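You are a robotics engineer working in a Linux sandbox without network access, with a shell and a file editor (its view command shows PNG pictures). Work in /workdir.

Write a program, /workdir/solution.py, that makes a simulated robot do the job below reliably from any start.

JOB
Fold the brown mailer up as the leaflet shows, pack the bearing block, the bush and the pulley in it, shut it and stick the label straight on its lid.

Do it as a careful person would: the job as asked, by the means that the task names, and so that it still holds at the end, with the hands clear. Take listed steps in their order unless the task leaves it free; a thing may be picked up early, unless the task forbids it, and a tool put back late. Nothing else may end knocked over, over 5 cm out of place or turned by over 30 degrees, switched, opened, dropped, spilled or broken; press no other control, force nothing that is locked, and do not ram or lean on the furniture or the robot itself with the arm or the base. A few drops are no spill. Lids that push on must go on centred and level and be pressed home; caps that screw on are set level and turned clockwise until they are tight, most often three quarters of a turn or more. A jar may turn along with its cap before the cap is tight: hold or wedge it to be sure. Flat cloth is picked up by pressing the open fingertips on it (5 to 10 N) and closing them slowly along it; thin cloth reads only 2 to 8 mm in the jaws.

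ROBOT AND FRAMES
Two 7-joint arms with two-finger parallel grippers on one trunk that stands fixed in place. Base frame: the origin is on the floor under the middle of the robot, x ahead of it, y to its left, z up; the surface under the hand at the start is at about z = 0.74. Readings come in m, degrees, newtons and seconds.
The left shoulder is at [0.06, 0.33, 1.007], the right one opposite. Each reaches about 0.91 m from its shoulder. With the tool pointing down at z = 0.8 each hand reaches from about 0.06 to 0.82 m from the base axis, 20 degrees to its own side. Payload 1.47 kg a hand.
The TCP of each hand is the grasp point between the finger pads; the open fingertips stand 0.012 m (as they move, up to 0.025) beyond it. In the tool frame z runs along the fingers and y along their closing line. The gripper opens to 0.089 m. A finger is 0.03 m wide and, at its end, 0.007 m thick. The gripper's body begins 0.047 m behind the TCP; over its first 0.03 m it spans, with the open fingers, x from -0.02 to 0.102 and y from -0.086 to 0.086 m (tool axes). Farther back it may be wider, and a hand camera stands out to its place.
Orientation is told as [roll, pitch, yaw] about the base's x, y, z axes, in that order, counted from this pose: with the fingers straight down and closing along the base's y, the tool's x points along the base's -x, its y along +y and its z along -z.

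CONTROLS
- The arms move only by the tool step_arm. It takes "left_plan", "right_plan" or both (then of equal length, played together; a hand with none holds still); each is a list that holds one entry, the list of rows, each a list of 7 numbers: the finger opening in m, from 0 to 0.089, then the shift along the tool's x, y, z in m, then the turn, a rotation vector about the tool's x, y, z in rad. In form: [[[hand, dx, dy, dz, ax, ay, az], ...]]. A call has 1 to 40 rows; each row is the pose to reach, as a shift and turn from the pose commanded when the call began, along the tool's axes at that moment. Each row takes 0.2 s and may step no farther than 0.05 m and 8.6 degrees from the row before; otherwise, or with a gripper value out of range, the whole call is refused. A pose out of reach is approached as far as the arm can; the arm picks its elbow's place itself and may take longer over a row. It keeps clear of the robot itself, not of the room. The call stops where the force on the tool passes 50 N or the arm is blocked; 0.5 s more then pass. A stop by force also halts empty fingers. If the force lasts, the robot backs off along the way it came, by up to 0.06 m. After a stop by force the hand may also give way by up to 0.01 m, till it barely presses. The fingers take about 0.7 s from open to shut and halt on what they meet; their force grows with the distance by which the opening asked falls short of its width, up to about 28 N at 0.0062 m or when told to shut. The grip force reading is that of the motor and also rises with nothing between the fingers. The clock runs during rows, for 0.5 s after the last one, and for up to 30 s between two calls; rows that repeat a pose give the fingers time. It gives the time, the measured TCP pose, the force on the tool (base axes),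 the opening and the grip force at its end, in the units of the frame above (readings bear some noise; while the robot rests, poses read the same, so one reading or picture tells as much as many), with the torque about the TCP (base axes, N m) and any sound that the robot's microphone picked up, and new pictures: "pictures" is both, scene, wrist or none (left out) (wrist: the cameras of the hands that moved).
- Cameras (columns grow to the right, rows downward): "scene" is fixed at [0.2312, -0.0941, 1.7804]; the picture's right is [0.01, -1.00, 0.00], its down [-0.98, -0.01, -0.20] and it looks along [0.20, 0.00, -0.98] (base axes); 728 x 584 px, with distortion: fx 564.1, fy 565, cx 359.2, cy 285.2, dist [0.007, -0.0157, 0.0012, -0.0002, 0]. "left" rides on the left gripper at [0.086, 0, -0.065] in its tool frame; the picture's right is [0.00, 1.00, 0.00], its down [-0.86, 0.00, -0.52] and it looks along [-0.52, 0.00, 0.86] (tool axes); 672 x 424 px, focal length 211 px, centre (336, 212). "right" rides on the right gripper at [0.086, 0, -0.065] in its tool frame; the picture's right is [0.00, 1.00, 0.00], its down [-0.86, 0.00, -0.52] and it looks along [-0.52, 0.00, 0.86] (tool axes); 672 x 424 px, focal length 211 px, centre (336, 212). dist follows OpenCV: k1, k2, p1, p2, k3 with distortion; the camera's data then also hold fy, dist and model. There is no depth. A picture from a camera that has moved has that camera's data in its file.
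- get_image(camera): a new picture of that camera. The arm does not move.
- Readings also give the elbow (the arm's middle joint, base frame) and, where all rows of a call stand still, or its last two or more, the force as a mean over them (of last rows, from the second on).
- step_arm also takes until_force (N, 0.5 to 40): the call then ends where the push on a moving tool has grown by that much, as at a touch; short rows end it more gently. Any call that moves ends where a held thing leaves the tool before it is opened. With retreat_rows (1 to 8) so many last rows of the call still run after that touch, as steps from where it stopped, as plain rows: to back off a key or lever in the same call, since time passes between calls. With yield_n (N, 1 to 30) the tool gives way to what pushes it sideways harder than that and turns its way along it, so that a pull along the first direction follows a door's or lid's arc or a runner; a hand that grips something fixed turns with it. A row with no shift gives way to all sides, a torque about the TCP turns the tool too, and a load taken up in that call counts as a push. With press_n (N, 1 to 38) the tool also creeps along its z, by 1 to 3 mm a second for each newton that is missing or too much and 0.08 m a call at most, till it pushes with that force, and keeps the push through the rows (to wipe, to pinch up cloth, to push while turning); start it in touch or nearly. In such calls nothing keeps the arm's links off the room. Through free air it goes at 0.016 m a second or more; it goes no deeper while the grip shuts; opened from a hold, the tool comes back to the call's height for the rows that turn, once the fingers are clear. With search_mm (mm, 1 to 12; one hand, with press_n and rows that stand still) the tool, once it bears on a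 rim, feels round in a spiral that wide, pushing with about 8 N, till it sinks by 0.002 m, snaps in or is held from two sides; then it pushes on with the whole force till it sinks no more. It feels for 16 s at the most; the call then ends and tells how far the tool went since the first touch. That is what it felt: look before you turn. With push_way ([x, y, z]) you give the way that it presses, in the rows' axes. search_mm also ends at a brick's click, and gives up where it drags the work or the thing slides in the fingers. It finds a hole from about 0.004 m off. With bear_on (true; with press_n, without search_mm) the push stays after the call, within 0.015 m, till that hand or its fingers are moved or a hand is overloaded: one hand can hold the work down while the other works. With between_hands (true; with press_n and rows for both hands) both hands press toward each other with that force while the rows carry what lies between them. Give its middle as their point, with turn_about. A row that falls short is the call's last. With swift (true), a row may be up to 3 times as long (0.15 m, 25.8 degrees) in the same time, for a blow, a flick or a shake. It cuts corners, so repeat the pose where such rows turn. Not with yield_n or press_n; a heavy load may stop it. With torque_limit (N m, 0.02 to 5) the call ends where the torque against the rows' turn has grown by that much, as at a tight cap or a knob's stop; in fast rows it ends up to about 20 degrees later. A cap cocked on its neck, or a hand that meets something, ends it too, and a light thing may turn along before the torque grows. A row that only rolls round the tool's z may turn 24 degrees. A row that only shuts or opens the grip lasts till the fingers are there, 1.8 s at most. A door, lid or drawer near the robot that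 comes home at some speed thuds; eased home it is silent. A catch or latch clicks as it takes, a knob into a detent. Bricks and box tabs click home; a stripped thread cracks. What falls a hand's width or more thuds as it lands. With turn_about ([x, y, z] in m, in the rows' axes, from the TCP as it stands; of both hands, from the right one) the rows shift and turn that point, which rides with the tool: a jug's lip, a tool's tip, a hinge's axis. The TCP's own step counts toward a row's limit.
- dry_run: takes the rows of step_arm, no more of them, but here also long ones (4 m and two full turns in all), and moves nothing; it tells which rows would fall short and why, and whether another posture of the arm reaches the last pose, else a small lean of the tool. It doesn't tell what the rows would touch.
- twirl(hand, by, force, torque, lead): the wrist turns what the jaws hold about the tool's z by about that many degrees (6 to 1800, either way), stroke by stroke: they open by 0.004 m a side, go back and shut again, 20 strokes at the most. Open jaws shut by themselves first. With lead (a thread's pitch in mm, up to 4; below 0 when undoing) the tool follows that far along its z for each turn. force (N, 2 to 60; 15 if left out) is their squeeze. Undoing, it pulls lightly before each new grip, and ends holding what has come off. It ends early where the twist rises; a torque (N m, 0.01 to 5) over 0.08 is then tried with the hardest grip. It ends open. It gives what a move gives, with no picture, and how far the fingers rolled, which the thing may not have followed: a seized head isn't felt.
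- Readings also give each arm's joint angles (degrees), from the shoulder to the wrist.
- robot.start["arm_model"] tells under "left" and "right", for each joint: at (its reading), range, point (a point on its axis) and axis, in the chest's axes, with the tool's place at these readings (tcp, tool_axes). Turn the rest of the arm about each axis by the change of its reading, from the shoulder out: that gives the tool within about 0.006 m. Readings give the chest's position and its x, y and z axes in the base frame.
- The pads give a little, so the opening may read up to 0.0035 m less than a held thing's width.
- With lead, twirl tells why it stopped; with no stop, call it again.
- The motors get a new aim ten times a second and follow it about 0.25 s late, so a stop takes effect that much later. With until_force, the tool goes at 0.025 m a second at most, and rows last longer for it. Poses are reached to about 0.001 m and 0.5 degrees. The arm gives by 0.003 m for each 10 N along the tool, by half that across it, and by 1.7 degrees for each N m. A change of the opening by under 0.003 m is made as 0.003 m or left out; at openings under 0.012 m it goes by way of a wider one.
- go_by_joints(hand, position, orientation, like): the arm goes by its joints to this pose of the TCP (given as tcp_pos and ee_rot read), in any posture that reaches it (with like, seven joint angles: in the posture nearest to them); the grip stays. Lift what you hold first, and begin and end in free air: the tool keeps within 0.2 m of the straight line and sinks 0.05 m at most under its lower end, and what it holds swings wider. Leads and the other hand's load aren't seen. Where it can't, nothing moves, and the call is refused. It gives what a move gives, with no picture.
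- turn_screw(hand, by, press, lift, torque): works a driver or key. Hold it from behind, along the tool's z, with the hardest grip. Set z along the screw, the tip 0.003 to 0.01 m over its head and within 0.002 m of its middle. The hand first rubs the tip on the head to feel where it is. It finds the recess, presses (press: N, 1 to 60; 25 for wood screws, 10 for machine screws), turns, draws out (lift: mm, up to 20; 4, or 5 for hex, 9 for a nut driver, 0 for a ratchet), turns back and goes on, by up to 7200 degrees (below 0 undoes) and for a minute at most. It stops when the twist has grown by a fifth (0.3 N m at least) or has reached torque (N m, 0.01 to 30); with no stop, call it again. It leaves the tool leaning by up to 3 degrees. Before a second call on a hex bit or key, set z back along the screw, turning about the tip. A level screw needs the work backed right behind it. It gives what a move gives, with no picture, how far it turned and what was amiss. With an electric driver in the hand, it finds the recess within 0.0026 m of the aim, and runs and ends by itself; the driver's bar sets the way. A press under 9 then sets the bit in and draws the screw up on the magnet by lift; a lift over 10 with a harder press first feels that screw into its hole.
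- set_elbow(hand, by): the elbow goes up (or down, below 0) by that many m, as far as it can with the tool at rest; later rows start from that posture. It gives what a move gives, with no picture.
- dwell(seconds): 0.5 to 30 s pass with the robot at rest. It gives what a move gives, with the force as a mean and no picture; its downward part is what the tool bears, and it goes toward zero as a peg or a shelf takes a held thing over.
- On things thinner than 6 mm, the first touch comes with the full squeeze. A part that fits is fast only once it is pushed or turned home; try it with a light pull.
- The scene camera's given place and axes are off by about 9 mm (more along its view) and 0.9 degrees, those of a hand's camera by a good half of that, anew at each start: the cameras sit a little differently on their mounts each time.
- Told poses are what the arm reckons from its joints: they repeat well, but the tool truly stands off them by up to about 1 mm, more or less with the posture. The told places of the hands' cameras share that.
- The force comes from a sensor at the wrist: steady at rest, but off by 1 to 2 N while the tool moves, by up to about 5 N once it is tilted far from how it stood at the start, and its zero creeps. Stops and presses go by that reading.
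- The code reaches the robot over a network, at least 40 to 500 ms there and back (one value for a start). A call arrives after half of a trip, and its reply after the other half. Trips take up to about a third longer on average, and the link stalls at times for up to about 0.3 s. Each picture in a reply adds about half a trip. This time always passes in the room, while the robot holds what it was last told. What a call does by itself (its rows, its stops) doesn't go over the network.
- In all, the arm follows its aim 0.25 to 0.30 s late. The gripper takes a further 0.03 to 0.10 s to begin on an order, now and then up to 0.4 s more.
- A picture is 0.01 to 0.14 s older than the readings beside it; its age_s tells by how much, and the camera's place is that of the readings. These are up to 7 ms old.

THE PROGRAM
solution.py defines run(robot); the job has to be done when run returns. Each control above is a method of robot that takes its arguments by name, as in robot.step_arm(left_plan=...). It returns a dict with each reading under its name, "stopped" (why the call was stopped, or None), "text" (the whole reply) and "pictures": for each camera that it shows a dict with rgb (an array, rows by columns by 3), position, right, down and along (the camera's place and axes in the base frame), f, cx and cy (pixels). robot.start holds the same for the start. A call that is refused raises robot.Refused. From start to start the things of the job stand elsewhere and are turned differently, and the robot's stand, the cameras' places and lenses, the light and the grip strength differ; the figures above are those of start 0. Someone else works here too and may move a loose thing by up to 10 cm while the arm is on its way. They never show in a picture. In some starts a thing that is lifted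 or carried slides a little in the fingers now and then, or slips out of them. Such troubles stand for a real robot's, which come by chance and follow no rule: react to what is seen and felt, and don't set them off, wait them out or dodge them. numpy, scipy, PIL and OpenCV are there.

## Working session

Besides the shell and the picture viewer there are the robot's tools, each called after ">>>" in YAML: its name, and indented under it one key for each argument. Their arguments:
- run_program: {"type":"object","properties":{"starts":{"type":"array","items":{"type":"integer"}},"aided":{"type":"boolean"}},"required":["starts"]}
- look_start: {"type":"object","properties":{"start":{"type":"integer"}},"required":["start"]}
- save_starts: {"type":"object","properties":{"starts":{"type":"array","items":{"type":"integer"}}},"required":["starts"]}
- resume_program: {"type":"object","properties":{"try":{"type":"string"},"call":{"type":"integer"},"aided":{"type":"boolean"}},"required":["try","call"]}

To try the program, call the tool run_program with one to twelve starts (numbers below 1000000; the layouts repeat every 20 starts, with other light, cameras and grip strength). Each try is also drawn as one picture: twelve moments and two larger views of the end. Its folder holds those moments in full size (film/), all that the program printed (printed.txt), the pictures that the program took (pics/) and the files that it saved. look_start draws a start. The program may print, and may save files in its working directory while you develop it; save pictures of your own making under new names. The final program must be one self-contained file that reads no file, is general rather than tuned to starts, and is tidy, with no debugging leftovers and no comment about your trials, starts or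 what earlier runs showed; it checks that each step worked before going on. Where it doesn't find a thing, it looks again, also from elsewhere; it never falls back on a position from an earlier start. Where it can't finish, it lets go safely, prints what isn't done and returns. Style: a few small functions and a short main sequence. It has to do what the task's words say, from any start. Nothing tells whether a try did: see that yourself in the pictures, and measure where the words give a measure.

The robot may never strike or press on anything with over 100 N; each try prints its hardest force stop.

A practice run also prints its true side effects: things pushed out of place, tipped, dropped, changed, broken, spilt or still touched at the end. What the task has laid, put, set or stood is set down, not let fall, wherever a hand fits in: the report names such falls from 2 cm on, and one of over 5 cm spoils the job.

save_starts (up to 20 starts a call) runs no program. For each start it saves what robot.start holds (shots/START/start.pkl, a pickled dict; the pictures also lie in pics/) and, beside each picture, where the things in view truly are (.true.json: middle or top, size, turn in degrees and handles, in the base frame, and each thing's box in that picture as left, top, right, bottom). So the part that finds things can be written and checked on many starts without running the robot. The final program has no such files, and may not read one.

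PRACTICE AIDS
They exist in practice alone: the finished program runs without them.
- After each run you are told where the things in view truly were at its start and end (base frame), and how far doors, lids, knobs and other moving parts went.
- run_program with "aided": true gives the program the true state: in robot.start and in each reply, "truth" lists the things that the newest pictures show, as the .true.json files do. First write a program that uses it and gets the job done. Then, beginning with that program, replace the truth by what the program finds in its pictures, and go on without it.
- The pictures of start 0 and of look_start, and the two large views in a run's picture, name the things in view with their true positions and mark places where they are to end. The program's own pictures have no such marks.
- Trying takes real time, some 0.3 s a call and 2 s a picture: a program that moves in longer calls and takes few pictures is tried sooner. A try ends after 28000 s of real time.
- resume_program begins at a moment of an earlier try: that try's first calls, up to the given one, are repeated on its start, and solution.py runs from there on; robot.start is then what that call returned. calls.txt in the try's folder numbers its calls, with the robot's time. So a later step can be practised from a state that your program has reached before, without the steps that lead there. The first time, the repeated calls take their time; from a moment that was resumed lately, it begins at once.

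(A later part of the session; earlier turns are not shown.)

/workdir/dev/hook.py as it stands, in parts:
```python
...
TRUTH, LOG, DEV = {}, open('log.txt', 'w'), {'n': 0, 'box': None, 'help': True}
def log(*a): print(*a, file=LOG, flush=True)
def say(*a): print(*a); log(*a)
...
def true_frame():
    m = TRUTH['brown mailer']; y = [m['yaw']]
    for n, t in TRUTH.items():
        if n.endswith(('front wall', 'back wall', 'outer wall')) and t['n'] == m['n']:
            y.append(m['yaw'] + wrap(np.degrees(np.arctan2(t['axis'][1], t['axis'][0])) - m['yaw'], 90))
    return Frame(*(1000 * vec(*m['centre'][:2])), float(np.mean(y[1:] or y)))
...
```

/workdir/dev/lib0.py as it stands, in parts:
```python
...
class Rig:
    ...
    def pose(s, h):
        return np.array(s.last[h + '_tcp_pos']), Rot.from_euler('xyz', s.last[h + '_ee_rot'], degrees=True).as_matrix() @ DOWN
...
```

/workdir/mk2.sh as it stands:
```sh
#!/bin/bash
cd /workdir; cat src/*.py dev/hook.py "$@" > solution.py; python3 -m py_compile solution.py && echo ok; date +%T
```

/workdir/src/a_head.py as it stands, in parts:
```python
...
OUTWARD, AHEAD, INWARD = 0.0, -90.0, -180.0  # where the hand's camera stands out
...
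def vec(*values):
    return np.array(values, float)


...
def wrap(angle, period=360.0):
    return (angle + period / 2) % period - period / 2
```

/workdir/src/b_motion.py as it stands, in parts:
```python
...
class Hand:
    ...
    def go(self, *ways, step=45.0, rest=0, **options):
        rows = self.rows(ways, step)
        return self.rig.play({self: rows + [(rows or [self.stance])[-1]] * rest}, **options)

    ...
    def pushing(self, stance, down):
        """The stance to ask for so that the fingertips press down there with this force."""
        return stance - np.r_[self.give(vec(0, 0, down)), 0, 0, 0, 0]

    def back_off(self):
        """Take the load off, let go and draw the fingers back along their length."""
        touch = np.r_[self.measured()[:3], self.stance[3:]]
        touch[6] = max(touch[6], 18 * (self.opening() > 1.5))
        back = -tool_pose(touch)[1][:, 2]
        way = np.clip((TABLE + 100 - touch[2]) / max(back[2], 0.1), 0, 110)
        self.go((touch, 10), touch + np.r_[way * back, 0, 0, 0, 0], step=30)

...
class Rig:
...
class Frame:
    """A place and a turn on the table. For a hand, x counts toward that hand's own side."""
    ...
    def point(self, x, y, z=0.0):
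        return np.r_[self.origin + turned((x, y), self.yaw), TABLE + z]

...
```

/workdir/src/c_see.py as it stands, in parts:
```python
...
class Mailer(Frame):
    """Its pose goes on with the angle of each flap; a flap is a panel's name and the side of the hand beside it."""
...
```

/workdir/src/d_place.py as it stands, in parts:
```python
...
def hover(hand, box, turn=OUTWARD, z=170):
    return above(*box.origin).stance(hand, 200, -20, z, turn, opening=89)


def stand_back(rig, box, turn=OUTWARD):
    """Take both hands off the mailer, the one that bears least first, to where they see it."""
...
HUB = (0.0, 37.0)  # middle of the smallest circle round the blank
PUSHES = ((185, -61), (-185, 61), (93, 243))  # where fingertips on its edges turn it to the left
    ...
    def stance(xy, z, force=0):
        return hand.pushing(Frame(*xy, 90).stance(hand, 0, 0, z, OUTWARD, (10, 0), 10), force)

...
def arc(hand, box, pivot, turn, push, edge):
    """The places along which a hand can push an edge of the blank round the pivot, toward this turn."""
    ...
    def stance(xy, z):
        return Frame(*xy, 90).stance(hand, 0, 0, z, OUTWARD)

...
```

>>> run_program:
  starts: [2,3,4,5]
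  aided: true

```text
start 2: the program ran to its end; ended at 47 s after 26 calls; force stops 0; side effects: none; picture: runs/080_start2/film.png
truly, at the start (base frame, m): brown mailer middle [0.572, 0.009, 0.741], turned 157.0 degrees; bearing block middle [0.687, 0.416, 0.748], turned 42.0 degrees; brown mailer inside top [0.571, 0.005, 0.743], turned 157.0 degrees; bush middle [0.48, 0.245, 0.748], turned -42.0 degrees; pulley middle [0.708, 0.242, 0.748], turned -138.0 degrees; label middle [0.603, -0.288, 0.815], turned -111.0 degrees; brown mailer right lid wing middle [0.405, -0.106, 0.741], turned to 0.0 degrees (shut 90.0, open 0.0); brown mailer right back ear middle [0.43, -0.023, 0.741], turned to 0.0 degrees (shut 90.0, open 0.0); brown mailer right front ear middle [0.495, 0.132, 0.741], turned to -0.0 degrees (shut 90.0, open 0.0); brown mailer right inner wall middle [0.388, 0.085, 0.741], turned to 0.0 degrees (shut 90.0, open 0.0); brown mailer lid middle [0.507, -0.148, 0.741], turned to -0.0 degrees (shut 90.0, open 0.0); brown mailer right wall top middle [0.42, 0.072, 0.741], turned to 0.0 degrees (shut 90.0, open 0.0); brown mailer tuck flap middle [0.477, -0.222, 0.741], turned to -0.0 degrees (shut 90.0, open 0.0); brown mailer back wall middle [0.539, -0.07, 0.741], turned to -0.0 degrees (shut 90.0, open 0.0); brown mailer right outer wall middle [0.452, 0.059, 0.741], turned to -0.0 degrees (shut 90.0, open 0.0); brown mailer left lid wing middle [0.609, -0.19, 0.741], turned to 0.0 degrees (shut 90.0, open 0.0)
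truly, at the end (base frame, m): brown mailer middle [0.572, 0.009, 0.741], turned 157.0 degrees; bearing block middle [0.687, 0.416, 0.748], turned 42.0 degrees; brown mailer inside top [0.571, 0.005, 0.743], turned 157.0 degrees; bush middle [0.478, 0.45, 0.748], turned -42.0 degrees; pulley middle [0.593, 0.453, 0.748], turned -133.0 degrees; label middle [0.603, -0.288, 0.815], turned -111.0 degrees; brown mailer lid middle [0.507, -0.148, 0.741], turned to -0.0 degrees (shut 90.0, open 0.0); brown mailer left lid wing middle [0.609, -0.19, 0.741], turned to 0.0 degrees (shut 90.0, open 0.0); brown mailer tuck flap middle [0.477, -0.222, 0.741], turned to -0.0 degrees (shut 90.0, open 0.0); brown mailer back wall middle [0.539, -0.07, 0.741], turned to -0.0 degrees (shut 90.0, open 0.0); brown mailer left back ear middle [0.65, -0.114, 0.741], turned to 0.0 degrees (shut 90.0, open 0.0); label feeder middle [0.65, -0.305, 0.777], turned -111.0 degrees; brown mailer right lid wing middle [0.405, -0.106, 0.741], turned to 0.0 degrees (shut 90.0, open 0.0); brown mailer right back ear middle [0.43, -0.023, 0.741], turned to 0.0 degrees (shut 90.0, open 0.0); brown mailer left outer wall middle [0.692, -0.041, 0.741], turned to -0.0 degrees (shut 90.0, open 0.0); brown mailer left wall top middle [0.724, -0.054, 0.741], turned to 0.0 degrees (shut 90.0, open 0.0)
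truly, parts that move: brown mailer right lid wing turns from 90 (shut) to 0 (open) degrees: 0 at the start, 0 to 0 on the way, 0 at the end; brown mailer right back ear turns from 90 (shut) to 0 (open) degrees: 0 at the start, 0 to 0 on the way, 0 at the end; brown mailer right front ear turns from 90 (shut) to 0 (open) degrees: -0 at the start, -0 to -0 on the way, -0 at the end; brown mailer right inner wall turns from 90 (shut) to 0 (open) degrees: 0 at the start, 0 to 0 on the way, 0 at the end; brown mailer lid turns from 90 (shut) to 0 (open) degrees: -0 at the start, -0 to -0 on the way, -0 at the end; brown mailer right wall top turns from 90 (shut) to 0 (open) degrees: 0 at the start, 0 to 0 on the way, 0 at the end; brown mailer tuck flap turns from 90 (shut) to 0 (open) degrees: -0 at the start, -0 to -0 on the way, -0 at the end; brown mailer back wall turns from 90 (shut) to 0 (open) degrees: -0 at the start, -0 to -0 on the way, -0 at the end
survey err [0.2 0.2] -0.2 [0.85, 0.94, 0.84, 0.8, 0.87, 0.87] [  4.1   2.7 -12.    0.6  -0.2  -0.3] [-0.5 -0.9  4.9  0.3 -0.2  0.4]
    set_down(hand, name, stance)
    ~~~~~~~~^^^^^^^^^^^^^^^^^^^^
  File "solution.py", line 1014, in set_down
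    raise Trouble(f'the {name} slipped out')
<run_path>.Trouble: the pulley slipped out

steps  end@26
label [-142.   262.7] yaw -89 [0.815, 0.816]

start 3: the program ran to its end; ended at 41 s after 26 calls; force stops 0; side effects: none; picture: runs/080_start3/film.png
truly, at the start (base frame, m): brown mailer middle [0.386, -0.068, 0.741], turned -94.0 degrees; bearing block middle [0.295, 0.192, 0.748], turned 160.0 degrees; brown mailer inside top [0.39, -0.068, 0.743], turned -94.0 degrees; bush middle [0.443, 0.233, 0.748], turned -167.0 degrees; pulley middle [0.587, 0.106, 0.748], turned 22.0 degrees; label middle [0.448, -0.363, 0.815], turned -109.0 degrees; brown mailer left inner wall middle [0.399, 0.131, 0.741], turned to 0.0 degrees (shut 90.0, open 0.0); brown mailer left wall top middle [0.397, 0.097, 0.741], turned to 0.0 degrees (shut 90.0, open 0.0); brown mailer left outer wall middle [0.394, 0.062, 0.741], turned to -0.0 degrees (shut 90.0, open 0.0); brown mailer right back ear middle [0.462, -0.192, 0.741], turned to 0.0 degrees (shut 90.0, open 0.0); brown mailer right outer wall middle [0.377, -0.198, 0.741], turned to -0.0 degrees (shut 90.0, open 0.0); brown mailer right wall top middle [0.375, -0.232, 0.741], turned to 0.0 degrees (shut 90.0, open 0.0); brown mailer left back ear middle [0.478, 0.045, 0.741], turned to 0.0 degrees (shut 90.0, open 0.0); brown mailer right inner wall middle [0.373, -0.266, 0.741], turned to 0.0 degrees (shut 90.0, open 0.0); brown mailer left front ear middle [0.31, 0.056, 0.741], turned to -0.0 degrees (shut 90.0, open 0.0); brown mailer right lid wing middle [0.548, -0.189, 0.741], turned to 0.0 degrees (shut 90.0, open 0.0)
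truly, at the end (base frame, m): brown mailer middle [0.386, -0.068, 0.741], turned -94.0 degrees; bearing block middle [0.283, 0.35, 0.748], turned 179.0 degrees; brown mailer inside top [0.39, -0.068, 0.743], turned -94.0 degrees; bush middle [0.443, 0.303, 0.748], turned -167.0 degrees; pulley middle [0.587, 0.106, 0.748], turned 22.0 degrees; label middle [0.448, -0.363, 0.815], turned -109.0 degrees; brown mailer right wall top middle [0.375, -0.232, 0.741], turned to 0.0 degrees (shut 90.0, open 0.0); brown mailer right outer wall middle [0.377, -0.198, 0.741], turned to -0.0 degrees (shut 90.0, open 0.0); brown mailer right back ear middle [0.462, -0.192, 0.741], turned to 0.0 degrees (shut 90.0, open 0.0); brown mailer right inner wall middle [0.373, -0.266, 0.741], turned to 0.0 degrees (shut 90.0, open 0.0); brown mailer left inner wall middle [0.399, 0.131, 0.741], turned to 0.0 degrees (shut 90.0, open 0.0); brown mailer right front ear middle [0.294, -0.181, 0.741], turned to -0.0 degrees (shut 90.0, open 0.0); brown mailer right lid wing middle [0.548, -0.189, 0.741], turned to 0.0 degrees (shut 90.0, open 0.0); label feeder middle [0.496, -0.379, 0.777], turned -109.0 degrees; brown mailer back wall middle [0.471, -0.073, 0.741], turned to -0.0 degrees (shut 90.0, open 0.0); brown mailer left wall top middle [0.397, 0.097, 0.741], turned to 0.0 degrees (shut 90.0, open 0.0)
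truly, parts that move: brown mailer left inner wall turns from 90 (shut) to 0 (open) degrees: 0 at the start, 0 to 0 on the way, 0 at the end; brown mailer left wall top turns from 90 (shut) to 0 (open) degrees: 0 at the start, 0 to 0 on the way, 0 at the end; brown mailer left outer wall turns from 90 (shut) to 0 (open) degrees: -0 at the start, -0 to -0 on the way, -0 at the end; brown mailer right back ear turns from 90 (shut) to 0 (open) degrees: 0 at the start, 0 to 0 on the way, 0 at the end; brown mailer right outer wall turns from 90 (shut) to 0 (open) degrees: -0 at the start, -0 to -0 on the way, -0 at the end; brown mailer right wall top turns from 90 (shut) to 0 (open) degrees: 0 at the start, 0 to 0 on the way, 0 at the end; brown mailer left back ear turns from 90 (shut) to 0 (open) degrees: 0 at the start, 0 to 0 on the way, 0 at the end; brown mailer right inner wall turns from 90 (shut) to 0 (open) degrees: 0 at the start, 0 to 0 on the way, 0 at the end
survey err [-0.1  0.1] 0.2 [0.85, 0.88, 0.74, 0.73, 0.87, 0.86] [-0.5  7.6 -0.2 -0.   0.2 -0.4] [-0.6 -2.1 -7.  -0.2  0.3 -0.1]
    set_down(hand, name, stance)
    ~~~~~~~~^^^^^^^^^^^^^^^^^^^^
  File "solution.py", line 1014, in set_down
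    raise Trouble(f'the {name} slipped out')
<run_path>.Trouble: the bush slipped out

steps  end@26
label [290.   82.4] yaw -15 [0.815, 0.816]

start 4: the program ran to its end; ended at 251 s after 153 calls; force stops 4, the hardest at 50 N; side effects: none; picture: runs/080_start4/film.png
truly, at the start (base frame, m): brown mailer middle [0.404, 0.135, 0.741], turned -104.0 degrees; bearing block middle [0.618, 0.259, 0.748], turned -12.0 degrees; brown mailer inside top [0.407, 0.134, 0.743], turned -104.0 degrees; bush middle [0.514, 0.471, 0.748], turned -173.0 degrees; pulley middle [0.353, 0.366, 0.748], turned 162.0 degrees; label middle [0.559, -0.231, 0.815], turned -73.0 degrees; brown mailer right back ear middle [0.457, -0.001, 0.741], turned to 0.0 degrees (shut 90.0, open 0.0); brown mailer right lid wing middle [0.542, -0.013, 0.741], turned to 0.0 degrees (shut 90.0, open 0.0); brown mailer right outer wall middle [0.373, 0.008, 0.741], turned to -0.0 degrees (shut 90.0, open 0.0); brown mailer right wall top middle [0.364, -0.026, 0.741], turned to 0.0 degrees (shut 90.0, open 0.0); brown mailer right inner wall middle [0.356, -0.059, 0.741], turned to 0.0 degrees (shut 90.0, open 0.0); brown mailer back wall middle [0.487, 0.114, 0.741], turned to -0.0 degrees (shut 90.0, open 0.0); brown mailer lid middle [0.568, 0.094, 0.741], turned to -0.0 degrees (shut 90.0, open 0.0); brown mailer right front ear middle [0.294, 0.039, 0.741], turned to -0.0 degrees (shut 90.0, open 0.0); label feeder middle [0.607, -0.217, 0.777], turned -73.0 degrees; brown mailer tuck flap middle [0.646, 0.075, 0.741], turned to -0.0 degrees (shut 90.0, open 0.0)
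truly, at the end (base frame, m): brown mailer middle [0.444, 0.214, 0.741], turned 161.0 degrees; bearing block middle [0.621, 0.52, 0.748], turned 0.0 degrees; brown mailer inside top [0.443, 0.21, 0.743], turned 161.0 degrees; bush middle [0.488, 0.57, 0.748], turned -173.0 degrees; pulley middle [0.351, 0.52, 0.748], turned 163.0 degrees; brown mailer front wall middle [0.472, 0.294, 0.742], turned to 0.1 degrees (shut 90.0, open 0.0); brown mailer left lid wing middle [0.493, 0.017, 0.742], turned to 0.1 degrees (shut 90.0, open 0.0); brown mailer left front ear middle [0.584, 0.254, 0.742], turned to 0.0 degrees (shut 90.0, open 0.0); brown mailer tuck flap middle [0.363, -0.022, 0.742], turned to -0.0 degrees (shut 90.0, open 0.0); brown mailer right front ear middle [0.36, 0.332, 0.742], turned to 0.0 degrees (shut 90.0, open 0.0); brown mailer lid middle [0.389, 0.054, 0.742], turned to -0.0 degrees (shut 90.0, open 0.0); brown mailer left back ear middle [0.529, 0.095, 0.742], turned to 0.1 degrees (shut 90.0, open 0.0); label feeder middle [0.607, -0.217, 0.777], turned -73.0 degrees; brown mailer left outer wall middle [0.567, 0.171, 0.742], turned to 0.0 degrees (shut 90.0, open 0.0); brown mailer right outer wall middle [0.321, 0.256, 0.742], turned to 0.0 degrees (shut 90.0, open 0.0); brown mailer back wall middle [0.416, 0.133, 0.742], turned to 0.0 degrees (shut 90.0, open 0.0)
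truly, parts that move: brown mailer right back ear turns from 90 (shut) to 0 (open) degrees: 0 at the start, 0 to 0.1 on the way, 0.1 at the end; brown mailer right lid wing turns from 90 (shut) to 0 (open) degrees: 0 at the start, 0 to 0.3 on the way, 0.3 at the end; brown mailer right outer wall turns from 90 (shut) to 0 (open) degrees: -0 at the start, -0 to 0.1 on the way, 0 at the end; brown mailer right wall top turns from 90 (shut) to 0 (open) degrees: 0 at the start, 0 to 0 on the way, -0 at the end; brown mailer right inner wall turns from 90 (shut) to 0 (open) degrees: 0 at the start, 0 to 0 on the way, 0 at the end; brown mailer back wall turns from 90 (shut) to 0 (open) degrees: -0 at the start, -0 to -0 on the way, 0 at the end; brown mailer lid turns from 90 (shut) to 0 (open) degrees: -0 at the start, -0.1 to -0 on the way, -0 at the end; brown mailer right front ear turns from 90 (shut) to 0 (open) degrees: -0 at the start, -0 to -0 on the way, 0 at the end
survey err [-0.2 -1.3] 0.0 [0.79, 0.81, 0.77, 0.69, 0.87, 0.82] [-0.4  3.9 -5.7 -0.6  0.  -0.2] [ 0.   1.1  9.8 -0.6 -0.  -0.2]
slide the blank into place: the arm was stopped: stopped in row 4 (left hand): the force on the tool passed its limit at 50 N (the readings are from after the stop); the commanded pose is now the measured one
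slide the blank into place: the arm was stopped: stopped in row 8 (left hand): the force on the tool passed its limit at 50 N (the readings are from after the stop); the commanded pose is now the measured one
slide the blank into place: the arm was stopped: stopped in row 25 (left hand): the force on the tool passed its limit at 50 N (the readings are from after the stop); the commanded pose is now the measured one
125 t=200 LOOK inspect<prepare [0.08, 0.1] BAD at [449. 207. 169.] tilt 0 err [ -31.1   57.9 -108. ] 
slide the blank into place: the arm was stopped: stopped in row 23 (right hand): the force on the tool passed its limit at 50 N (the readings are from after the stop); the commanded pose is now the measured one
153 t=251 LOOK inspect<prepare [0.06, 0.11] BAD at [444.  214.  160.8] tilt 0 err [ -30.2   58.9 -107.7] 
  File "solution.py", line 1343, in insist
    return _insist(rig, box, what, *rest, **kw)
  File "solution.py", line 595, in insist
    raise Trouble(f'could not {what}')
<run_path>.Trouble: could not slide the blank into place

steps intplac@43 end@153
label [-254.7  382.6] yaw -54 [0.815, 0.816]

start 5: the program ran to its end; ended at 72 s after 37 calls; force stops 0; side effects: none; picture: runs/080_start5/film.png
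truly, at the start (base frame, m): brown mailer middle [0.485, -0.012, 0.741], turned -73.0 degrees; bearing block middle [0.387, 0.309, 0.748], turned -117.0 degrees; brown mailer inside top [0.489, -0.011, 0.743], turned -73.0 degrees; bush middle [0.554, 0.287, 0.748], turned 137.0 degrees; pulley middle [0.643, 0.234, 0.748], turned -88.0 degrees; label middle [0.573, -0.361, 0.815], turned -52.0 degrees; label feeder middle [0.612, -0.33, 0.777], turned -52.0 degrees; brown mailer right inner wall middle [0.543, -0.203, 0.741], turned to 0.0 degrees (shut 90.0, open 0.0); brown mailer right wall top middle [0.533, -0.17, 0.741], turned to 0.0 degrees (shut 90.0, open 0.0); brown mailer right back ear middle [0.6, -0.102, 0.741], turned to 0.0 degrees (shut 90.0, open 0.0); brown mailer right outer wall middle [0.523, -0.137, 0.741], turned to -0.0 degrees (shut 90.0, open 0.0); brown mailer right lid wing middle [0.679, -0.069, 0.741], turned to 0.0 degrees (shut 90.0, open 0.0); brown mailer right front ear middle [0.439, -0.15, 0.741], turned to -0.0 degrees (shut 90.0, open 0.0); brown mailer back wall middle [0.567, 0.012, 0.741], turned to -0.0 degrees (shut 90.0, open 0.0); brown mailer left inner wall middle [0.427, 0.178, 0.741], turned to 0.0 degrees (shut 90.0, open 0.0); brown mailer lid middle [0.647, 0.037, 0.741], turned to -0.0 degrees (shut 90.0, open 0.0)
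truly, at the end (base frame, m): brown mailer middle [0.485, -0.012, 0.741], turned -73.0 degrees; bearing block middle [0.394, 0.44, 0.748], turned 180.0 degrees; brown mailer inside top [0.489, -0.011, 0.743], turned -73.0 degrees; bush middle [0.55, 0.42, 0.748], turned 137.0 degrees; pulley middle [0.631, 0.49, 0.748], turned -73.0 degrees; label middle [0.573, -0.361, 0.815], turned -52.0 degrees; brown mailer right wall top middle [0.533, -0.17, 0.741], turned to 0.0 degrees (shut 90.0, open 0.0); brown mailer right outer wall middle [0.523, -0.137, 0.741], turned to -0.0 degrees (shut 90.0, open 0.0); brown mailer right inner wall middle [0.543, -0.203, 0.741], turned to 0.0 degrees (shut 90.0, open 0.0); brown mailer right front ear middle [0.439, -0.15, 0.741], turned to -0.0 degrees (shut 90.0, open 0.0); brown mailer right back ear middle [0.6, -0.102, 0.741], turned to 0.0 degrees (shut 90.0, open 0.0); label feeder middle [0.612, -0.33, 0.777], turned -52.0 degrees; brown mailer front wall middle [0.403, -0.037, 0.741], turned to 0.0 degrees (shut 90.0, open 0.0); brown mailer back wall middle [0.567, 0.012, 0.741], turned to -0.0 degrees (shut 90.0, open 0.0); brown mailer right lid wing middle [0.679, -0.069, 0.741], turned to 0.0 degrees (shut 90.0, open 0.0); brown mailer lid middle [0.647, 0.037, 0.741], turned to -0.0 degrees (shut 90.0, open 0.0)
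truly, parts that move: brown mailer right inner wall turns from 90 (shut) to 0 (open) degrees: 0 at the start, 0 to 0 on the way, 0 at the end; brown mailer right wall top turns from 90 (shut) to 0 (open) degrees: 0 at the start, 0 to 0 on the way, 0 at the end; brown mailer right back ear turns from 90 (shut) to 0 (open) degrees: 0 at the start, 0 to 0 on the way, 0 at the end; brown mailer right outer wall turns from 90 (shut) to 0 (open) degrees: -0 at the start, -0 to -0 on the way, -0 at the end; brown mailer right lid wing turns from 90 (shut) to 0 (open) degrees: 0 at the start, 0 to 0 on the way, 0 at the end; brown mailer right front ear turns from 90 (shut) to 0 (open) degrees: -0 at the start, -0 to -0 on the way, -0 at the end; brown mailer back wall turns from 90 (shut) to 0 (open) degrees: -0 at the start, -0 to -0 on the way, -0 at the end; brown mailer left inner wall turns from 90 (shut) to 0 (open) degrees: 0 at the start, 0 to 0 on the way, 0 at the end
survey err [-1.2 -0.5] 0.1 [0.9, 0.85, 0.77, 0.77, 0.81, 0.9] [2.1 3.2 3.3 0.2 0.1 0.1] [-0.9  2.  -8.   0.1  0.  -0.1]
    set_down(hand, name, stance)
    ~~~~~~~~^^^^^^^^^^^^^^^^^^^^
  File "solution.py", line 1014, in set_down
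    raise Trouble(f'the {name} slipped out')
<run_path>.Trouble: the pulley slipped out

steps  end@37
label [359.5 -16.7] yaw 21 [0.815, 0.816]
```

```bash
cd /workdir; for s in 2 3 5; do echo == $s; grep -v "^ " runs/080_start$s/log.txt | tail -13 | head -10 | cut -c1-230; done; echo; awk '/=====/{c++} c==1' runs/080_start4/log.txt | cut -c1-210 | head -48
```

```text
== 2
17 t=34 set_down<set_aside l tip [ 254.1 -370.7] 105.2 err [-0.6  0.7  0.6] F [-0.2  0.1] -0.1 op 37.7 q3 -17 q7 -14 
18 t=36 pick<set_aside l tip [ -37.8 -269.6] 119.7 err [-0.9  0.2 -1.1] F [-0.7 -0.1] -0.2 op 88.8 q3 -8 q7 5 
19 PART find_part<pick pulley true [708. 242. 748.] tilt 0 inbox [ -35.8 -267.2] err [ -2.    1.  -15.4]
20 t=39 pick<set_aside l tip [ -34.1 -267.7] 26.1 err [-0.5 -0.4 -0.7] F [-0.1 -0.1] 0.0 op 78.8 q3 -7 q7 4 
21 t=40 pick<set_aside l tip [ -33.7 -268.1] 4.3 err [-0.1 -0.8 -1. ] F [-0.   0.1] -0.1 op 78.8 q3 -7 q7 4 
22 t=41 pick<set_aside l tip [ -34.2 -267.5] 4.1 err [-0.6 -0.1 -1.1] F [-0.1 -0. ] -1.0 op 48.5 q3 -7 q7 4 
23 t=42 pick<set_aside l tip [ -34.1 -267.3] 34.1 err [-0.5 -0.  -1.1] F [-0.1 -0.3] -1.1 op 48.5 q3 -7 q7 4 
24 t=45 set_aside<make_room l tip [ 156.9 -422.5] 35.6 err [-0.1  0.5 -0.1] F [-0.1 -0.2] -0.4 op 42.2 q3 -13 q7 -18 
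26 t=47 set_down<set_aside l tip [ 157.  -422.8] 19.2 err [ 0.1  0.1 -0. ] F [-0.  -0.4] -0.3 op 39.6 q3 -12 q7 -19 
<run_path>.Trouble: the pulley slipped out
== 3
17 t=30 set_down<set_aside l tip [-410.7 -124.4] 101.4 err [-0.3  0.2  0.1] F [-0.   0.3] 0.2 op 45.1 q3 -17 q7 6 
18 t=32 pick<set_aside l tip [-301.2   36.3] 124.4 err [ 0.7  0.3 -0.2] F [0.5 0.3] -0.2 op 88.3 q3 -11 q7 9 
19 PART find_part<pick bush true [443. 233. 748.] tilt 0 inbox [-304.    36.9] err [  2.4   0.1 -46.7]
20 t=34 pick<set_aside l tip [-304.2   39.5] 31.2 err [0.  0.2 0.6] F [-0.   0.1] 0.1 op 60.5 q3 -10 q7 6 
21 t=36 pick<set_aside l tip [-304.5   39.6] 9.4 err [-0.3  0.3  0.3] F [0. 0.] 0.3 op 60.5 q3 -10 q7 6 
22 t=37 pick<set_aside l tip [-303.9   38.9] 9.3 err [ 0.4 -0.4  0.2] F [ 0.1 -0.2] 0.0 op 31.2 q3 -10 q7 6 
23 t=38 pick<set_aside l tip [-304.    38.9] 39.8 err [ 0.3 -0.3  0.7] F [ 0.1 -0.1] -0.7 op 31.2 q3 -10 q7 7 
25 t=40 set_aside<make_room l tip [-440.2   24.6] 40.1 err [ 0.3 -0.1  0.5] F [0.2 0. ] -0.2 op 21.6 q3 -17 q7 -8 
26 t=41 set_down<set_aside l tip [-440.3   24.6] 23.0 err [ 0.2 -0.1 -0.1] F [ 0.  -0.2] 0.2 op 21.6 q3 -17 q7 -8 
<run_path>.Trouble: the bush slipped out
== 5
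28 t=56 set_down<set_aside l tip [-393.7  188.8] 105.2 err [ 0.8 -0.3  0.5] F [0.  0.7] 0.4 op 38.4 q3 -24 q7 -15 
29 t=59 pick<set_aside l tip [-188.2  221.9] 120.2 err [ 0.9  0.1 -0.6] F [0.3 0.4] -0.1 op 88.7 q3 -17 q7 3 
30 PART find_part<pick pulley true [643. 234. 748.] tilt 0 inbox [-189.5  224. ] err [-2.  1. 88.]
31 t=61 pick<set_aside l tip [-190.6  221.4] 26.0 err [ 0.4 -1.  -0.8] F [0. 0.] -0.1 op 78.9 q3 -17 q7 0 
32 t=63 pick<set_aside l tip [-190.4  221.8] 4.7 err [ 0.6 -0.7 -0.6] F [-0.   0.2] -0.2 op 78.9 q3 -16 q7 -0 
33 t=64 pick<set_aside l tip [-190.6  221.7] 5.0 err [ 0.4 -0.7 -0.2] F [ 0.1 -0.1] -0.5 op 49.6 q3 -16 q7 0 
34 t=66 pick<set_aside l tip [-190.5  222.1] 35.3 err [ 0.5 -0.4  0.1] F [0.  0.4] -0.6 op 49.6 q3 -17 q7 1 
35 t=69 set_aside<make_room l tip [-438.7  285.9] 35.5 err [-0.5 -0.2 -0.3] F [-0.4  0.1] -0.5 op 49.6 q3 -21 q7 -25 
37 t=72 set_down<set_aside l tip [-438.6  286.6] 19.4 err [-0.4  0.5  0.1] F [-0.   0.2] 0.3 op 40.1 q3 -21 q7 -25 
<run_path>.Trouble: the pulley slipped out

===== slide the blank into place 43
44 t=70 drag<slide l tip [-220.7   -4. ] 200.1 err [1.1 0.1 0.1] F [ 0.8 -0.5] 0.1 op 88.7 q3 60 q7 65 
45 t=74 drag<slide r tip [-0.3 37.2] 17.3 err [-0.3  0.2  0.7] F [ 0.1 -0.1] 0.1 op 10.4 q3 -5 q7 126 
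46 t=74 LOOK confirm<drag [0.92]  at [ 404.   135.  -103.9] tilt 0 err [1.  0.1 0. ] 
47 t=77 drag<slide r tip [45.5 18.1] 4.6 err [-0.   1.5  5.4] F [-3.4  1. ] 9.3 op 10.4 q3 -5 q7 131 
48 t=77 LOOK slide<prepare [0.85]  at [ 402.  177. -105.] tilt 0 err [0.1 0.5 0. ] 
49 t=80 shove<slide l tip [-175.4  -76.9] 12.1 err [ 0.3 -0.2  0.1] F [ 0.4 -0.2] 0.0 op 0.0 q3 79 q7 59 
50 t=81 shove<slide l tip [-175.4  -76.7] 2.1 err [0.4 0.1 0.1] F [ 0.3 -0.1] 0.1 op 0.0 q3 85 q7 61 
51 t=82 shove<slide l tip [-183.3  -62.9] -0.1 err [0. 0. 0.] F [ 0.3 -0.3] 0.6 op 0.0 q3 98 q7 63 stopped in row 4 (left hand): the force on the tool passed its limit at 50 N (the readings are from after the s
52 t=84 back_off<stand_back l tip [-183.5  -61.6] 100.5 err [-0.   0.7  0.5] F [-0.4 -0.2] 0.0 op 0.0 q3 57 q7 58 
53 t=86 back_off<stand_back r tip [-11.4  33.6] 105.5 err [-0.3  0.   5.5] F [-0.  -0.4] -0.1 op 18.3 q3 -7 q7 132 
54 t=88 stand_back<inspect l tip [-172.5  -25.2] 170.1 err [0.1 0.3 0.1] F [ 0.2 -0.5] 0.0 op 88.7 q3 56 q7 62 
54 t=88 stand_back<inspect r tip [-213.8   77.9] 175.2 err [ 0.  -0.1  5.2] F [ 0.  -0.3] 0.1 op 88.7 q3 -14 q7 128 
58 t=91 LOOK inspect<prepare [0.88, 0.89]  at [ 402.  178. -105.] tilt 0 err [ 0.7  0.7 -0. ] 
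59 t=93 drag<slide l tip [-180.6    3.6] 200.6 err [-0.6 -0.4  0.6] F [-0.3 -0.1] -0.2 op 88.7 q3 13 q7 84 
60 t=95 drag<slide r tip [-0.1 36.9] 16.6 err [-0.1 -0.1 -0. ] F [-0.2  0.1] -0.1 op 9.9 q3 -4 q7 131 
61 t=95 LOOK confirm<drag [0.9]  at [ 402.  178. -105.] tilt 0 err [0.7 0.9 0.1] 
62 t=98 drag<slide r tip [ 4.1 31.6] 4.9 err [-0.1  3.6  6.1] F [-2.9  2.1] 8.3 op 9.9 q3 -4 q7 132 
63 t=98 LOOK slide<prepare [0.87]  at [ 401.  184. -105.] tilt 0 err [ 0.8  0.5 -0.2] 
64 t=100 shove<slide l tip [-175.6  -76.9] 12.4 err [ 0.2 -0.1  0.4] F [-0.2 -0.1] 0.1 op 0.0 q3 11 q7 81 
65 t=102 shove<slide l tip [-175.4  -76.7] 2.3 err [0.3 0.  0.3] F [-0.1  0.1] -0.2 op 0.0 q3 11 q7 81 
66 t=104 shove<slide l tip [-201.5  -21.8] 3.0 err [0. 0. 0.] F [ 0.1 -0.3] 1.0 op 0.0 q3 10 q7 84 stopped in row 8 (left hand): the force on the tool passed its limit at 50 N (the readings are from after the s
67 t=106 back_off<stand_back l tip [-201.4  -22.1] 100.5 err [ 0.1 -0.3  0.5] F [-0.4 -0. ] -0.2 op 0.0 q3 10 q7 80 
68 t=107 back_off<stand_back r tip [-15.3  39.4] 105.8 err [0.6 1.7 5.8] F [-0.4  0.2] -0.2 op 18.0 q3 -6 q7 133 
69 t=110 stand_back<inspect l tip [-166.3  -24.7] 169.5 err [ 0.  -0.1 -0.5] F [0. 0.] 0.2 op 88.7 q3 12 q7 83 
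69 t=110 stand_back<inspect r tip [-219.1   80.9] 176.0 err [0.5 0.3 6. ] F [-0.2  0.1] 0.0 op 88.7 q3 -12 q7 128 
72 t=111 LOOK inspect<prepare [0.85, 0.85]  at [ 404.   188.  -109.9] tilt 0 err [ 0.3  0.9 -0.2] 
73 t=112 drag<slide l tip [-169.4  -10.5] 200.1 err [-0.1  0.   0.1] F [0.  0.5] -0.4 op 88.7 q3 12 q7 84 
74 t=115 drag<slide r tip [-0.2 37.2] 16.2 err [-0.2  0.2 -0.4] F [-0.1  0. ] -0.2 op 10.4 q3 -3 q7 132 
75 t=115 LOOK confirm<drag [0.89]  at [ 404.   188.  -109.9] tilt 0 err [ 0.1  0.8 -0.2] 
76 t=117 drag<slide r tip [-2.3 33. ] 4.7 err [1.7 3.8 6. ] F [-1.2  2.7] 7.4 op 10.4 q3 -3 q7 132 
77 t=117 LOOK slide<prepare [0.86]  at [ 403.   189.  -109.9] tilt 0 err [ 0.2  0.5 -0.2] 
78 t=120 shove<slide l tip [-175.6  -77.7] 12.2 err [ 0.2 -0.9  0.2] F [0.1 0.1] -0.3 op 0.0 q3 10 q7 81 
79 t=121 shove<slide l tip [-175.8  -76.8] 2.1 err [-0.  -0.   0.1] F [-0.   0.1] 0.0 op 0.0 q3 10 q7 82 
80 t=126 shove<slide l tip [-175.3  148.6] -0.2 err [0. 0. 0.] F [ 0.5 -1.5] 3.5 op 0.0 q3 8 q7 97 stopped in row 25 (left hand): the force on the tool passed its limit at 50 N (the readings are from after the 
81 t=128 back_off<stand_back r tip [-19.3  41.1] 106.0 err [0.1 2.2 6. ] F [0.1 0.3] -0.3 op 18.0 q3 -5 q7 133 
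82 t=130 back_off<stand_back l tip [-176.9  148.4] 100.4 err [-1.6 -1.2  0.4] F [ 0.3 -0.2] -0.4 op 0.0 q3 8 q7 95 
83 t=132 stand_back<inspect l tip [-158.8  -37.5] 169.3 err [-0.4 -0.8 -0.7] F [-0.1 -0. ] 0.0 op 88.7 q3 5 q7 85 
83 t=132 stand_back<inspect r tip [-216.9  102.3] 175.8 err [0.3 1.5 5.8] F [-0.2  0.1] 0.0 op 88.7 q3 -11 q7 128 
86 t=133 LOOK inspect<prepare [0.87, 0.83]  at [ 425.   196.  -130.1] tilt 0 err [ 0.6  0.8 -0.2] 
87 t=135 drag<slide l tip [-137.2  -80. ] 200.0 err [-1. -1.  0.] F [0.2 0.2] 0.1 op 88.7 q3 6 q7 86 
88 t=137 drag<slide r tip [-0.6 36.8] 16.0 err [-0.6 -0.2 -0.6] F [-0.2 -0.2] -0.1 op 9.3 q3 -2 q7 131 
89 t=137 LOOK confirm<drag [0.86]  at [ 425.   196.  -130.1] tilt 0 err [ 0.4  0.6 -0.1] 
90 t=140 drag<slide r tip [-10.2  20.7] 5.0 err [2.6 2.8 6.3] F [0.1 3.3] 7.4 op 9.3 q3 -2 q7 132 
91 t=140 LOOK slide<prepare [0.88]  at [ 416.   200.  -130.5] tilt 0 err [ 0.1  0.6 -0.1] 
92 t=142 shove<slide l tip [-176.7  -78. ] 12.1 err [-1.  -1.2  0.1] F [ 0.1 -0. ] -0.2 op 0.0 q3 3 q7 83 
93 t=144 shove<slide l tip [-176.5  -77.4] 1.7 err [-0.8 -0.6 -0.3] F [0.2 0.1] -0.2 op 0.0 q3 3 q7 84 
94 t=150 shove<slide l tip [-176.   151.9] 0.2 err [-1.   0.   0.2] F [0.7 0.2] 0.8 op 0.0 q3 3 q7 101 
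```

```bash
cd /workdir; cat > dev/x4.py <<'E'
def _run(robot):
    rig = Rig(robot); L, R = rig.hands
    DEV['box'] = Frame(0, 0, 0)
    def truth():
        robot.get_image(camera='scene'); return true_frame()
    L.stance[3] = wrap(L.stance[3] - 90) + 90; R.stance[3] = wrap(R.stance[3] + 180) - 180
    box = Mailer(*truth().pose); DEV['box'] = box
    stand_back(rig, box)
    pivot = vec(433, 170)
    def trial(turn, force, step, z):
        box.pose[:3] = truth().pose
        def st(hand, xy, z, f=0, *a): return hand.pushing(Frame(*xy, 90).stance(hand, 0, 0, z, OUTWARD, *a), f)
        hub = box.point(*HUB)[:2]; y0 = box.yaw
        log('---', turn, force, step, z)
        try:
            R.go(st(R, hub, 100, 0, (10, 0), 10), st(R, hub, 14, 0, (10, 0), 10), (st(R, hub, 3, 8, (10, 0), 10), 5), (st(R, pivot, 3, 8, (10, 0), 10), 12), (st(R, pivot, 3, force, (10, 0), 10), 3), rest=2)
            box.pose[:3] = truth().pose; hub = box.point(*HUB)[:2]; y0 = box.yaw
            places = max((arc(L, box, hub, turn, p, 0) for p in PUSHES[:2]), key=len)
            L.go(st(L, places[0][0], 130), st(L, places[0][0], 12), rest=1)
            L.go((st(L, places[0][0], z), 3), rest=1)
            n = len(places) // 2
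            L.go(*[(st(L, xy, z), step) for xy, _ in places[:n]])
            L.go(*[(st(L, xy, z), step) for xy, _ in places[n:]])
        except Trouble as e: say('STOP')
        L.back_off(); R.back_off(); L.go(hover(L, box)); R.go(hover(R, box))
        t = truth()
        say(force, step, z, 'asked %.0f got %.1f' % (places[-1][1], wrap(t.yaw - y0)), 'hub slip', t.point(*HUB)[:2] - hub)
    for force, step, z in ((3, 5, 0.8), (8, 5, 0.8), (3, 12, 0.8), (3, 5, -0.5), (1.5, 5, 1.4)):
        trial(-45, force, step, z); trial(45, force, step, z)
E
./mk2.sh dev/x4.py
```

```text
ok
12:44:44
```

>>> resume_program:
  try: "080_start4"
  call: 43
  aided: true

```text
start 4: the program ran to its end; ended at 310 s after 123 calls; force stops 0; side effects: none; picture: runs/081_start4/film.png
truly, at the start (base frame, m): brown mailer middle [0.404, 0.135, 0.741], turned -104.0 degrees; bearing block middle [0.618, 0.259, 0.748], turned -12.0 degrees; brown mailer inside top [0.407, 0.134, 0.743], turned -104.0 degrees; bush middle [0.514, 0.471, 0.748], turned -173.0 degrees; pulley middle [0.353, 0.366, 0.748], turned 162.0 degrees; label middle [0.559, -0.231, 0.815], turned -73.0 degrees; brown mailer right back ear middle [0.457, -0.001, 0.741], turned to 0.0 degrees (shut 90.0, open 0.0); brown mailer right lid wing middle [0.542, -0.013, 0.741], turned to 0.0 degrees (shut 90.0, open 0.0); brown mailer right outer wall middle [0.373, 0.008, 0.741], turned to -0.0 degrees (shut 90.0, open 0.0); brown mailer right wall top middle [0.364, -0.026, 0.741], turned to 0.0 degrees (shut 90.0, open 0.0); brown mailer right inner wall middle [0.356, -0.059, 0.741], turned to 0.0 degrees (shut 90.0, open 0.0); brown mailer back wall middle [0.487, 0.114, 0.741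], turned to -0.0 degrees (shut 90.0, open 0.0); brown mailer lid middle [0.568, 0.094, 0.741], turned to -0.0 degrees (shut 90.0, open 0.0); brown mailer right front ear middle [0.294, 0.039, 0.741], turned to -0.0 degrees (shut 90.0, open 0.0); label feeder middle [0.607, -0.217, 0.777], turned -73.0 degrees; brown mailer tuck flap middle [0.646, 0.075, 0.741], turned to -0.0 degrees (shut 90.0, open 0.0)
truly, at the end (base frame, m): brown mailer middle [0.395, 0.188, 0.742], turned -111.0 degrees; bearing block middle [0.621, 0.52, 0.748], turned 0.0 degrees; brown mailer inside top [0.398, 0.187, 0.743], turned -111.0 degrees; bush middle [0.488, 0.57, 0.748], turned -173.0 degrees; pulley middle [0.351, 0.52, 0.748], turned 163.0 degrees; label middle [0.559, -0.231, 0.815], turned -73.0 degrees; brown mailer left wall top middle [0.454, 0.342, 0.742], turned to -0.0 degrees (shut 90.0, open 0.0); brown mailer left outer wall middle [0.442, 0.309, 0.742], turned to 0.0 degrees (shut 90.0, open 0.0); brown mailer left inner wall middle [0.467, 0.374, 0.742], turned to 0.0 degrees (shut 90.0, open 0.0); brown mailer left front ear middle [0.359, 0.329, 0.742], turned to 0.1 degrees (shut 90.0, open 0.0); brown mailer right back ear middle [0.43, 0.047, 0.742], turned to 0.1 degrees (shut 90.0, open 0.0); brown mailer right lid wing middle [0.513, 0.024, 0.742], turned to 0.0 degrees (shut 90.0, open 0.0); brown mailer right inner wall middle [0.322, 0.003, 0.742], turned to -0.0 degrees (shut 90.0, open 0.0); brown mailer left back ear middle [0.516, 0.269, 0.742], turned to 0.2 degrees (shut 90.0, open 0.0); brown mailer right wall top middle [0.335, 0.035, 0.742], turned to -0.0 degrees (shut 90.0, open 0.0); brown mailer right outer wall middle [0.347, 0.067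, 0.742], turned to 0.0 degrees (shut 90.0, open 0.0)
truly, parts that move: brown mailer right back ear turns from 90 (shut) to 0 (open) degrees: 0 at the start, 0 to 0.1 on the way, 0.1 at the end; brown mailer right lid wing turns from 90 (shut) to 0 (open) degrees: 0 at the start, 0 to 0 on the way, 0 at the end; brown mailer right outer wall turns from 90 (shut) to 0 (open) degrees: -0 at the start, -0 to -0 on the way, 0 at the end; brown mailer right wall top turns from 90 (shut) to 0 (open) degrees: 0 at the start, 0 to 0 on the way, -0 at the end; brown mailer right inner wall turns from 90 (shut) to 0 (open) degrees: 0 at the start, 0 to 0 on the way, -0 at the end; brown mailer back wall turns from 90 (shut) to 0 (open) degrees: -0 at the start, -0 to -0 on the way, -0 at the end; brown mailer lid turns from 90 (shut) to 0 (open) degrees: -0 at the start, -0 to -0 on the way, 0 at the end; brown mailer right front ear turns from 90 (shut) to 0 (open) degrees: -0 at the start, -0 to -0 on the way, 0 at the end
3 5 0.8 asked -45 got -17.0 hub slip [16.7 -2.1]
3 5 0.8 asked 45 got 4.6 hub slip [-4.5  2.6]
8 5 0.8 asked -45 got -2.1 hub slip [ 0.4 -0.2]
8 5 0.8 asked 45 got 1.3 hub slip [-3.6  0.7]
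3 12 0.8 asked -45 got -11.6 hub slip [12.8 -3.2]
3 12 0.8 asked 45 got 7.0 hub slip [-5.3  4.6]
3 5 -0.5 asked -45 got -20.4 hub slip [16.1 -7.6]
3 5 -0.5 asked 45 got 35.0 hub slip [-30.9   8. ]
1.5 5 1.4 asked -45 got -12.8 hub slip [13.5 -1.5]
1.5 5 1.4 asked 45 got 10.3 hub slip [-7.1  3. ]
steps  end@123
label [331.5 304.2] yaw 38 [0.815, 0.816]
```

```bash
cd /workdir; grep -E "^---|trial" runs/081_start4/log.txt | grep -v "back_off" | cut -c1-130 | awk 'NR<=18 || (NR>48 && NR<66)'; cat old/src0/d_place.py | sed -n '/bringing the blank/,$p' | head -70
```

```text
--- -45 3 5 0.8
5 t=77 trial<_run r tip [39.5 19.2] 4.9 err [-0.7  0.1  1.1] F [-1.7  0.5] 4.3 op 9.6 q3 2 q7 135 
7 t=79 trial<_run l tip [-175.9  -77. ] 11.9 err [-0.1 -0.3 -0.1] F [0.2 0.1] 0.0 op 0.0 q3 12 q7 83 
8 t=81 trial<_run l tip [-175.7  -76.9] 0.9 err [ 0.1 -0.2  0.1] F [0.1 0.2] -0.1 op 0.0 q3 12 q7 84 
9 t=87 trial<_run l tip [-207.1    3.3] 2.9 err [-0.5  0.4  2.1] F [ 0.7 -2.3] 5.8 op 0.0 q3 10 q7 87 
10 t=93 trial<_run l tip [-200.    98.4] 3.0 err [ 0.1 -0.1  2.2] F [-1.3 -2.4] 5.8 op 0.0 q3 9 q7 94 
13 t=97 trial<_run l tip [-181.5  -26.3] 170.1 err [-0.3 -0.2  0.1] F [0.2 0.3] 0.1 op 88.7 q3 8 q7 84 
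14 t=99 trial<_run r tip [-207.    74.2] 169.5 err [-0.9  0.4 -0.5] F [-0.  -0.4] 0.1 op 88.7 q3 -4 q7 128 
--- 45 3 5 0.8
17 t=104 trial<_run r tip [-0.4 13.5] 5.0 err [-0.1  1.3  1.2] F [-1.1  1.2] 4.5 op 9.9 q3 2 q7 134 
19 t=106 trial<_run l tip [-182.2   77.5] 12.0 err [ 0.   0.5 -0. ] F [-0.1  0. ] 0.0 op 0.0 q3 12 q7 99 
20 t=108 trial<_run l tip [-182.1   77.3] 1.3 err [0.1 0.3 0.5] F [-0.1  0.1] 0.2 op 0.0 q3 12 q7 100 
21 t=112 trial<_run l tip [-183.8    1.7] 3.0 err [-0.8  0.7  2.2] F [-0.3  2.5] 3.6 op 0.0 q3 12 q7 93 
22 t=116 trial<_run l tip [-149.3  -76.6] 3.0 err [-1.5  0.2  2.2] F [-1.6  2.6] 5.1 op 0.0 q3 12 q7 88 
25 t=121 trial<_run l tip [-148.8  -69.4] 170.4 err [ 0.1 -0.2  0.4] F [-0.   0.4] -0.1 op 88.7 q3 11 q7 84 
26 t=123 trial<_run r tip [-191.1  142.4] 169.6 err [-0.6 -0.  -0.4] F [ 0.3 -0.2] -0.1 op 88.7 q3 -5 q7 127 
--- -45 8 5 0.8
29 t=127 trial<_run r tip [-2.9 34.2] 4.7 err [2.2 3.6 4.2] F [0.5 1.9] 6.0 op 9.9 q3 0 q7 133 
--- -45 3 5 -0.5
77 t=215 trial<_run r tip [-4.6 37.4] 4.9 err [ 0.3 -0.4  1.2] F [ 0.1 -1.1] 3.3 op 9.3 q3 3 q7 135 
79 t=217 trial<_run l tip [-176.3  -76.7] 12.3 err [-0.6  0.1  0.3] F [0. 0.] 0.2 op 0.0 q3 12 q7 84 
80 t=219 trial<_run l tip [-176.   -77.3] 0.1 err [-0.3 -0.6  0.6] F [ 0.2 -0.5] 1.9 op 0.0 q3 12 q7 85 
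81 t=224 trial<_run l tip [-207.1    1.7] 2.9 err [-0.6 -1.2  3.4] F [ 1.2 -4.9] 9.7 op 0.0 q3 11 q7 90 
82 t=230 trial<_run l tip [-201.3   97. ] 3.1 err [-1.2 -1.5  3.6] F [-1.5 -4.4] 8.7 op 0.0 q3 12 q7 99 
85 t=235 trial<_run l tip [-143.8  -69.2] 170.0 err [-0.1 -0.6  0. ] F [0. 0.] -0.2 op 88.7 q3 10 q7 84 
86 t=237 trial<_run r tip [-194.   148.3] 169.3 err [-1.2  0.6 -0.7] F [-0.3 -0.1] -0.3 op 88.7 q3 -4 q7 127 
--- 45 3 5 -0.5
89 t=242 trial<_run r tip [-11.5  23.8] 4.9 err [-0.1  1.6  1.2] F [-0.7  1.6] 4.1 op 9.9 q3 1 q7 134 
91 t=244 trial<_run l tip [-182.6   77.3] 12.3 err [-0.3  0.3  0.3] F [ 0.1 -0.1] 0.1 op 0.0 q3 15 q7 107 
92 t=246 trial<_run l tip [-182.6   76.7] 0.1 err [-0.4 -0.3  0.6] F [-0.3 -0.5] 1.9 op 0.0 q3 14 q7 107 
93 t=250 trial<_run l tip [-183.1   -0.4] 0.3 err [-0.1 -1.4  0.8] F [-0.2  0.5] -0.1 op 0.0 q3 14 q7 100 
94 t=254 trial<_run l tip [-148.6  -77.2] 0.1 err [-0.8 -0.4  0.6] F [-0.8  1.2] 1.9 op 0.0 q3 14 q7 93 
97 t=259 trial<_run l tip [-106.8 -111.5] 169.7 err [-0.5 -1.  -0.3] F [ 0.3 -0.1] 0.1 op 88.7 q3 17 q7 83 
98 t=261 trial<_run r tip [-131.6  212.2] 169.8 err [-0.5  0.8 -0.2] F [-0.3 -0.1] 0.1 op 88.7 q3 -7 q7 126 
--- -45 1.5 5 1.4
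# ---------------------------------------------------------------- bringing the blank into place

HUB = (0.0, 37.0)  # middle of the smallest circle round the blank


def course(box, goal, pivot):
    """Small steps that take the blank to the pivot, turn it there and take it on to the goal."""
    turn = wrap(goal.yaw - box.yaw)
    marks = [np.r_[box.point(*HUB)[:2], 0]] + [np.r_[pivot, 0], np.r_[pivot, turn]] * int(abs(turn) > 6)
    marks.append(np.r_[goal.point(*HUB)[:2], turn])
    steps = [marks[0]]
    for start, end in zip(marks, marks[1:]):
        steps += list(np.linspace(start, end, int(np.linalg.norm((end - start) * (1, 1, 3)) / 18) + 2)[1:])
    return [Frame(*(step[:2] - turned(HUB, box.yaw + step[2])), box.yaw + step[2]) for step in steps]


def in_corners(rig, box, flip, slant, gap=0.0, z=0.0):
    """Stances with a closed hand in each of two opposite corners between an ear and a side flap."""
    frame = Frame(*box.origin, box.yaw + flip)
    return {hand: frame.stance(hand, 152.5 + gap, hand.side * slant * (71 + gap), z, AHEAD) for hand in rig.hands}


def shove(rig, box, goal, pivot):
    """Slide the blank as far along its course as one grip of both hands allows."""
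    steps = course(box, goal, pivot)

    def scope(grip):
        for count, step in enumerate(steps):
            left, right = in_corners(rig, step, *grip).values()
            if left[1] - right[1] < 115 or max(np.hypot(*left[4:6]), np.hypot(*right[4:6])) > 28:
                return count, 0
        return len(steps), left[1] - right[1]

    grip = max(((flip, slant) for flip in (0, 180) for slant in (-1, 1)), key=scope)
    steps = steps[:scope(grip)[0]]
    ways = [(in_corners(rig, box, *grip, gap, z), step) for gap, z, step in ((12, 90, 45), (12, 10, 45), (12, 0, 6), (0, 0, 6))]
    ways += [(in_corners(rig, step, *grip), 45) for step in steps + steps[-1:]]
    ways += [(in_corners(rig, steps[-1], *grip, gap, z), 45) for gap, z in ((6, 3), (6, 60))]
    rig.together([way for way in ways[:1]])
    rig.together(ways[1:])
```

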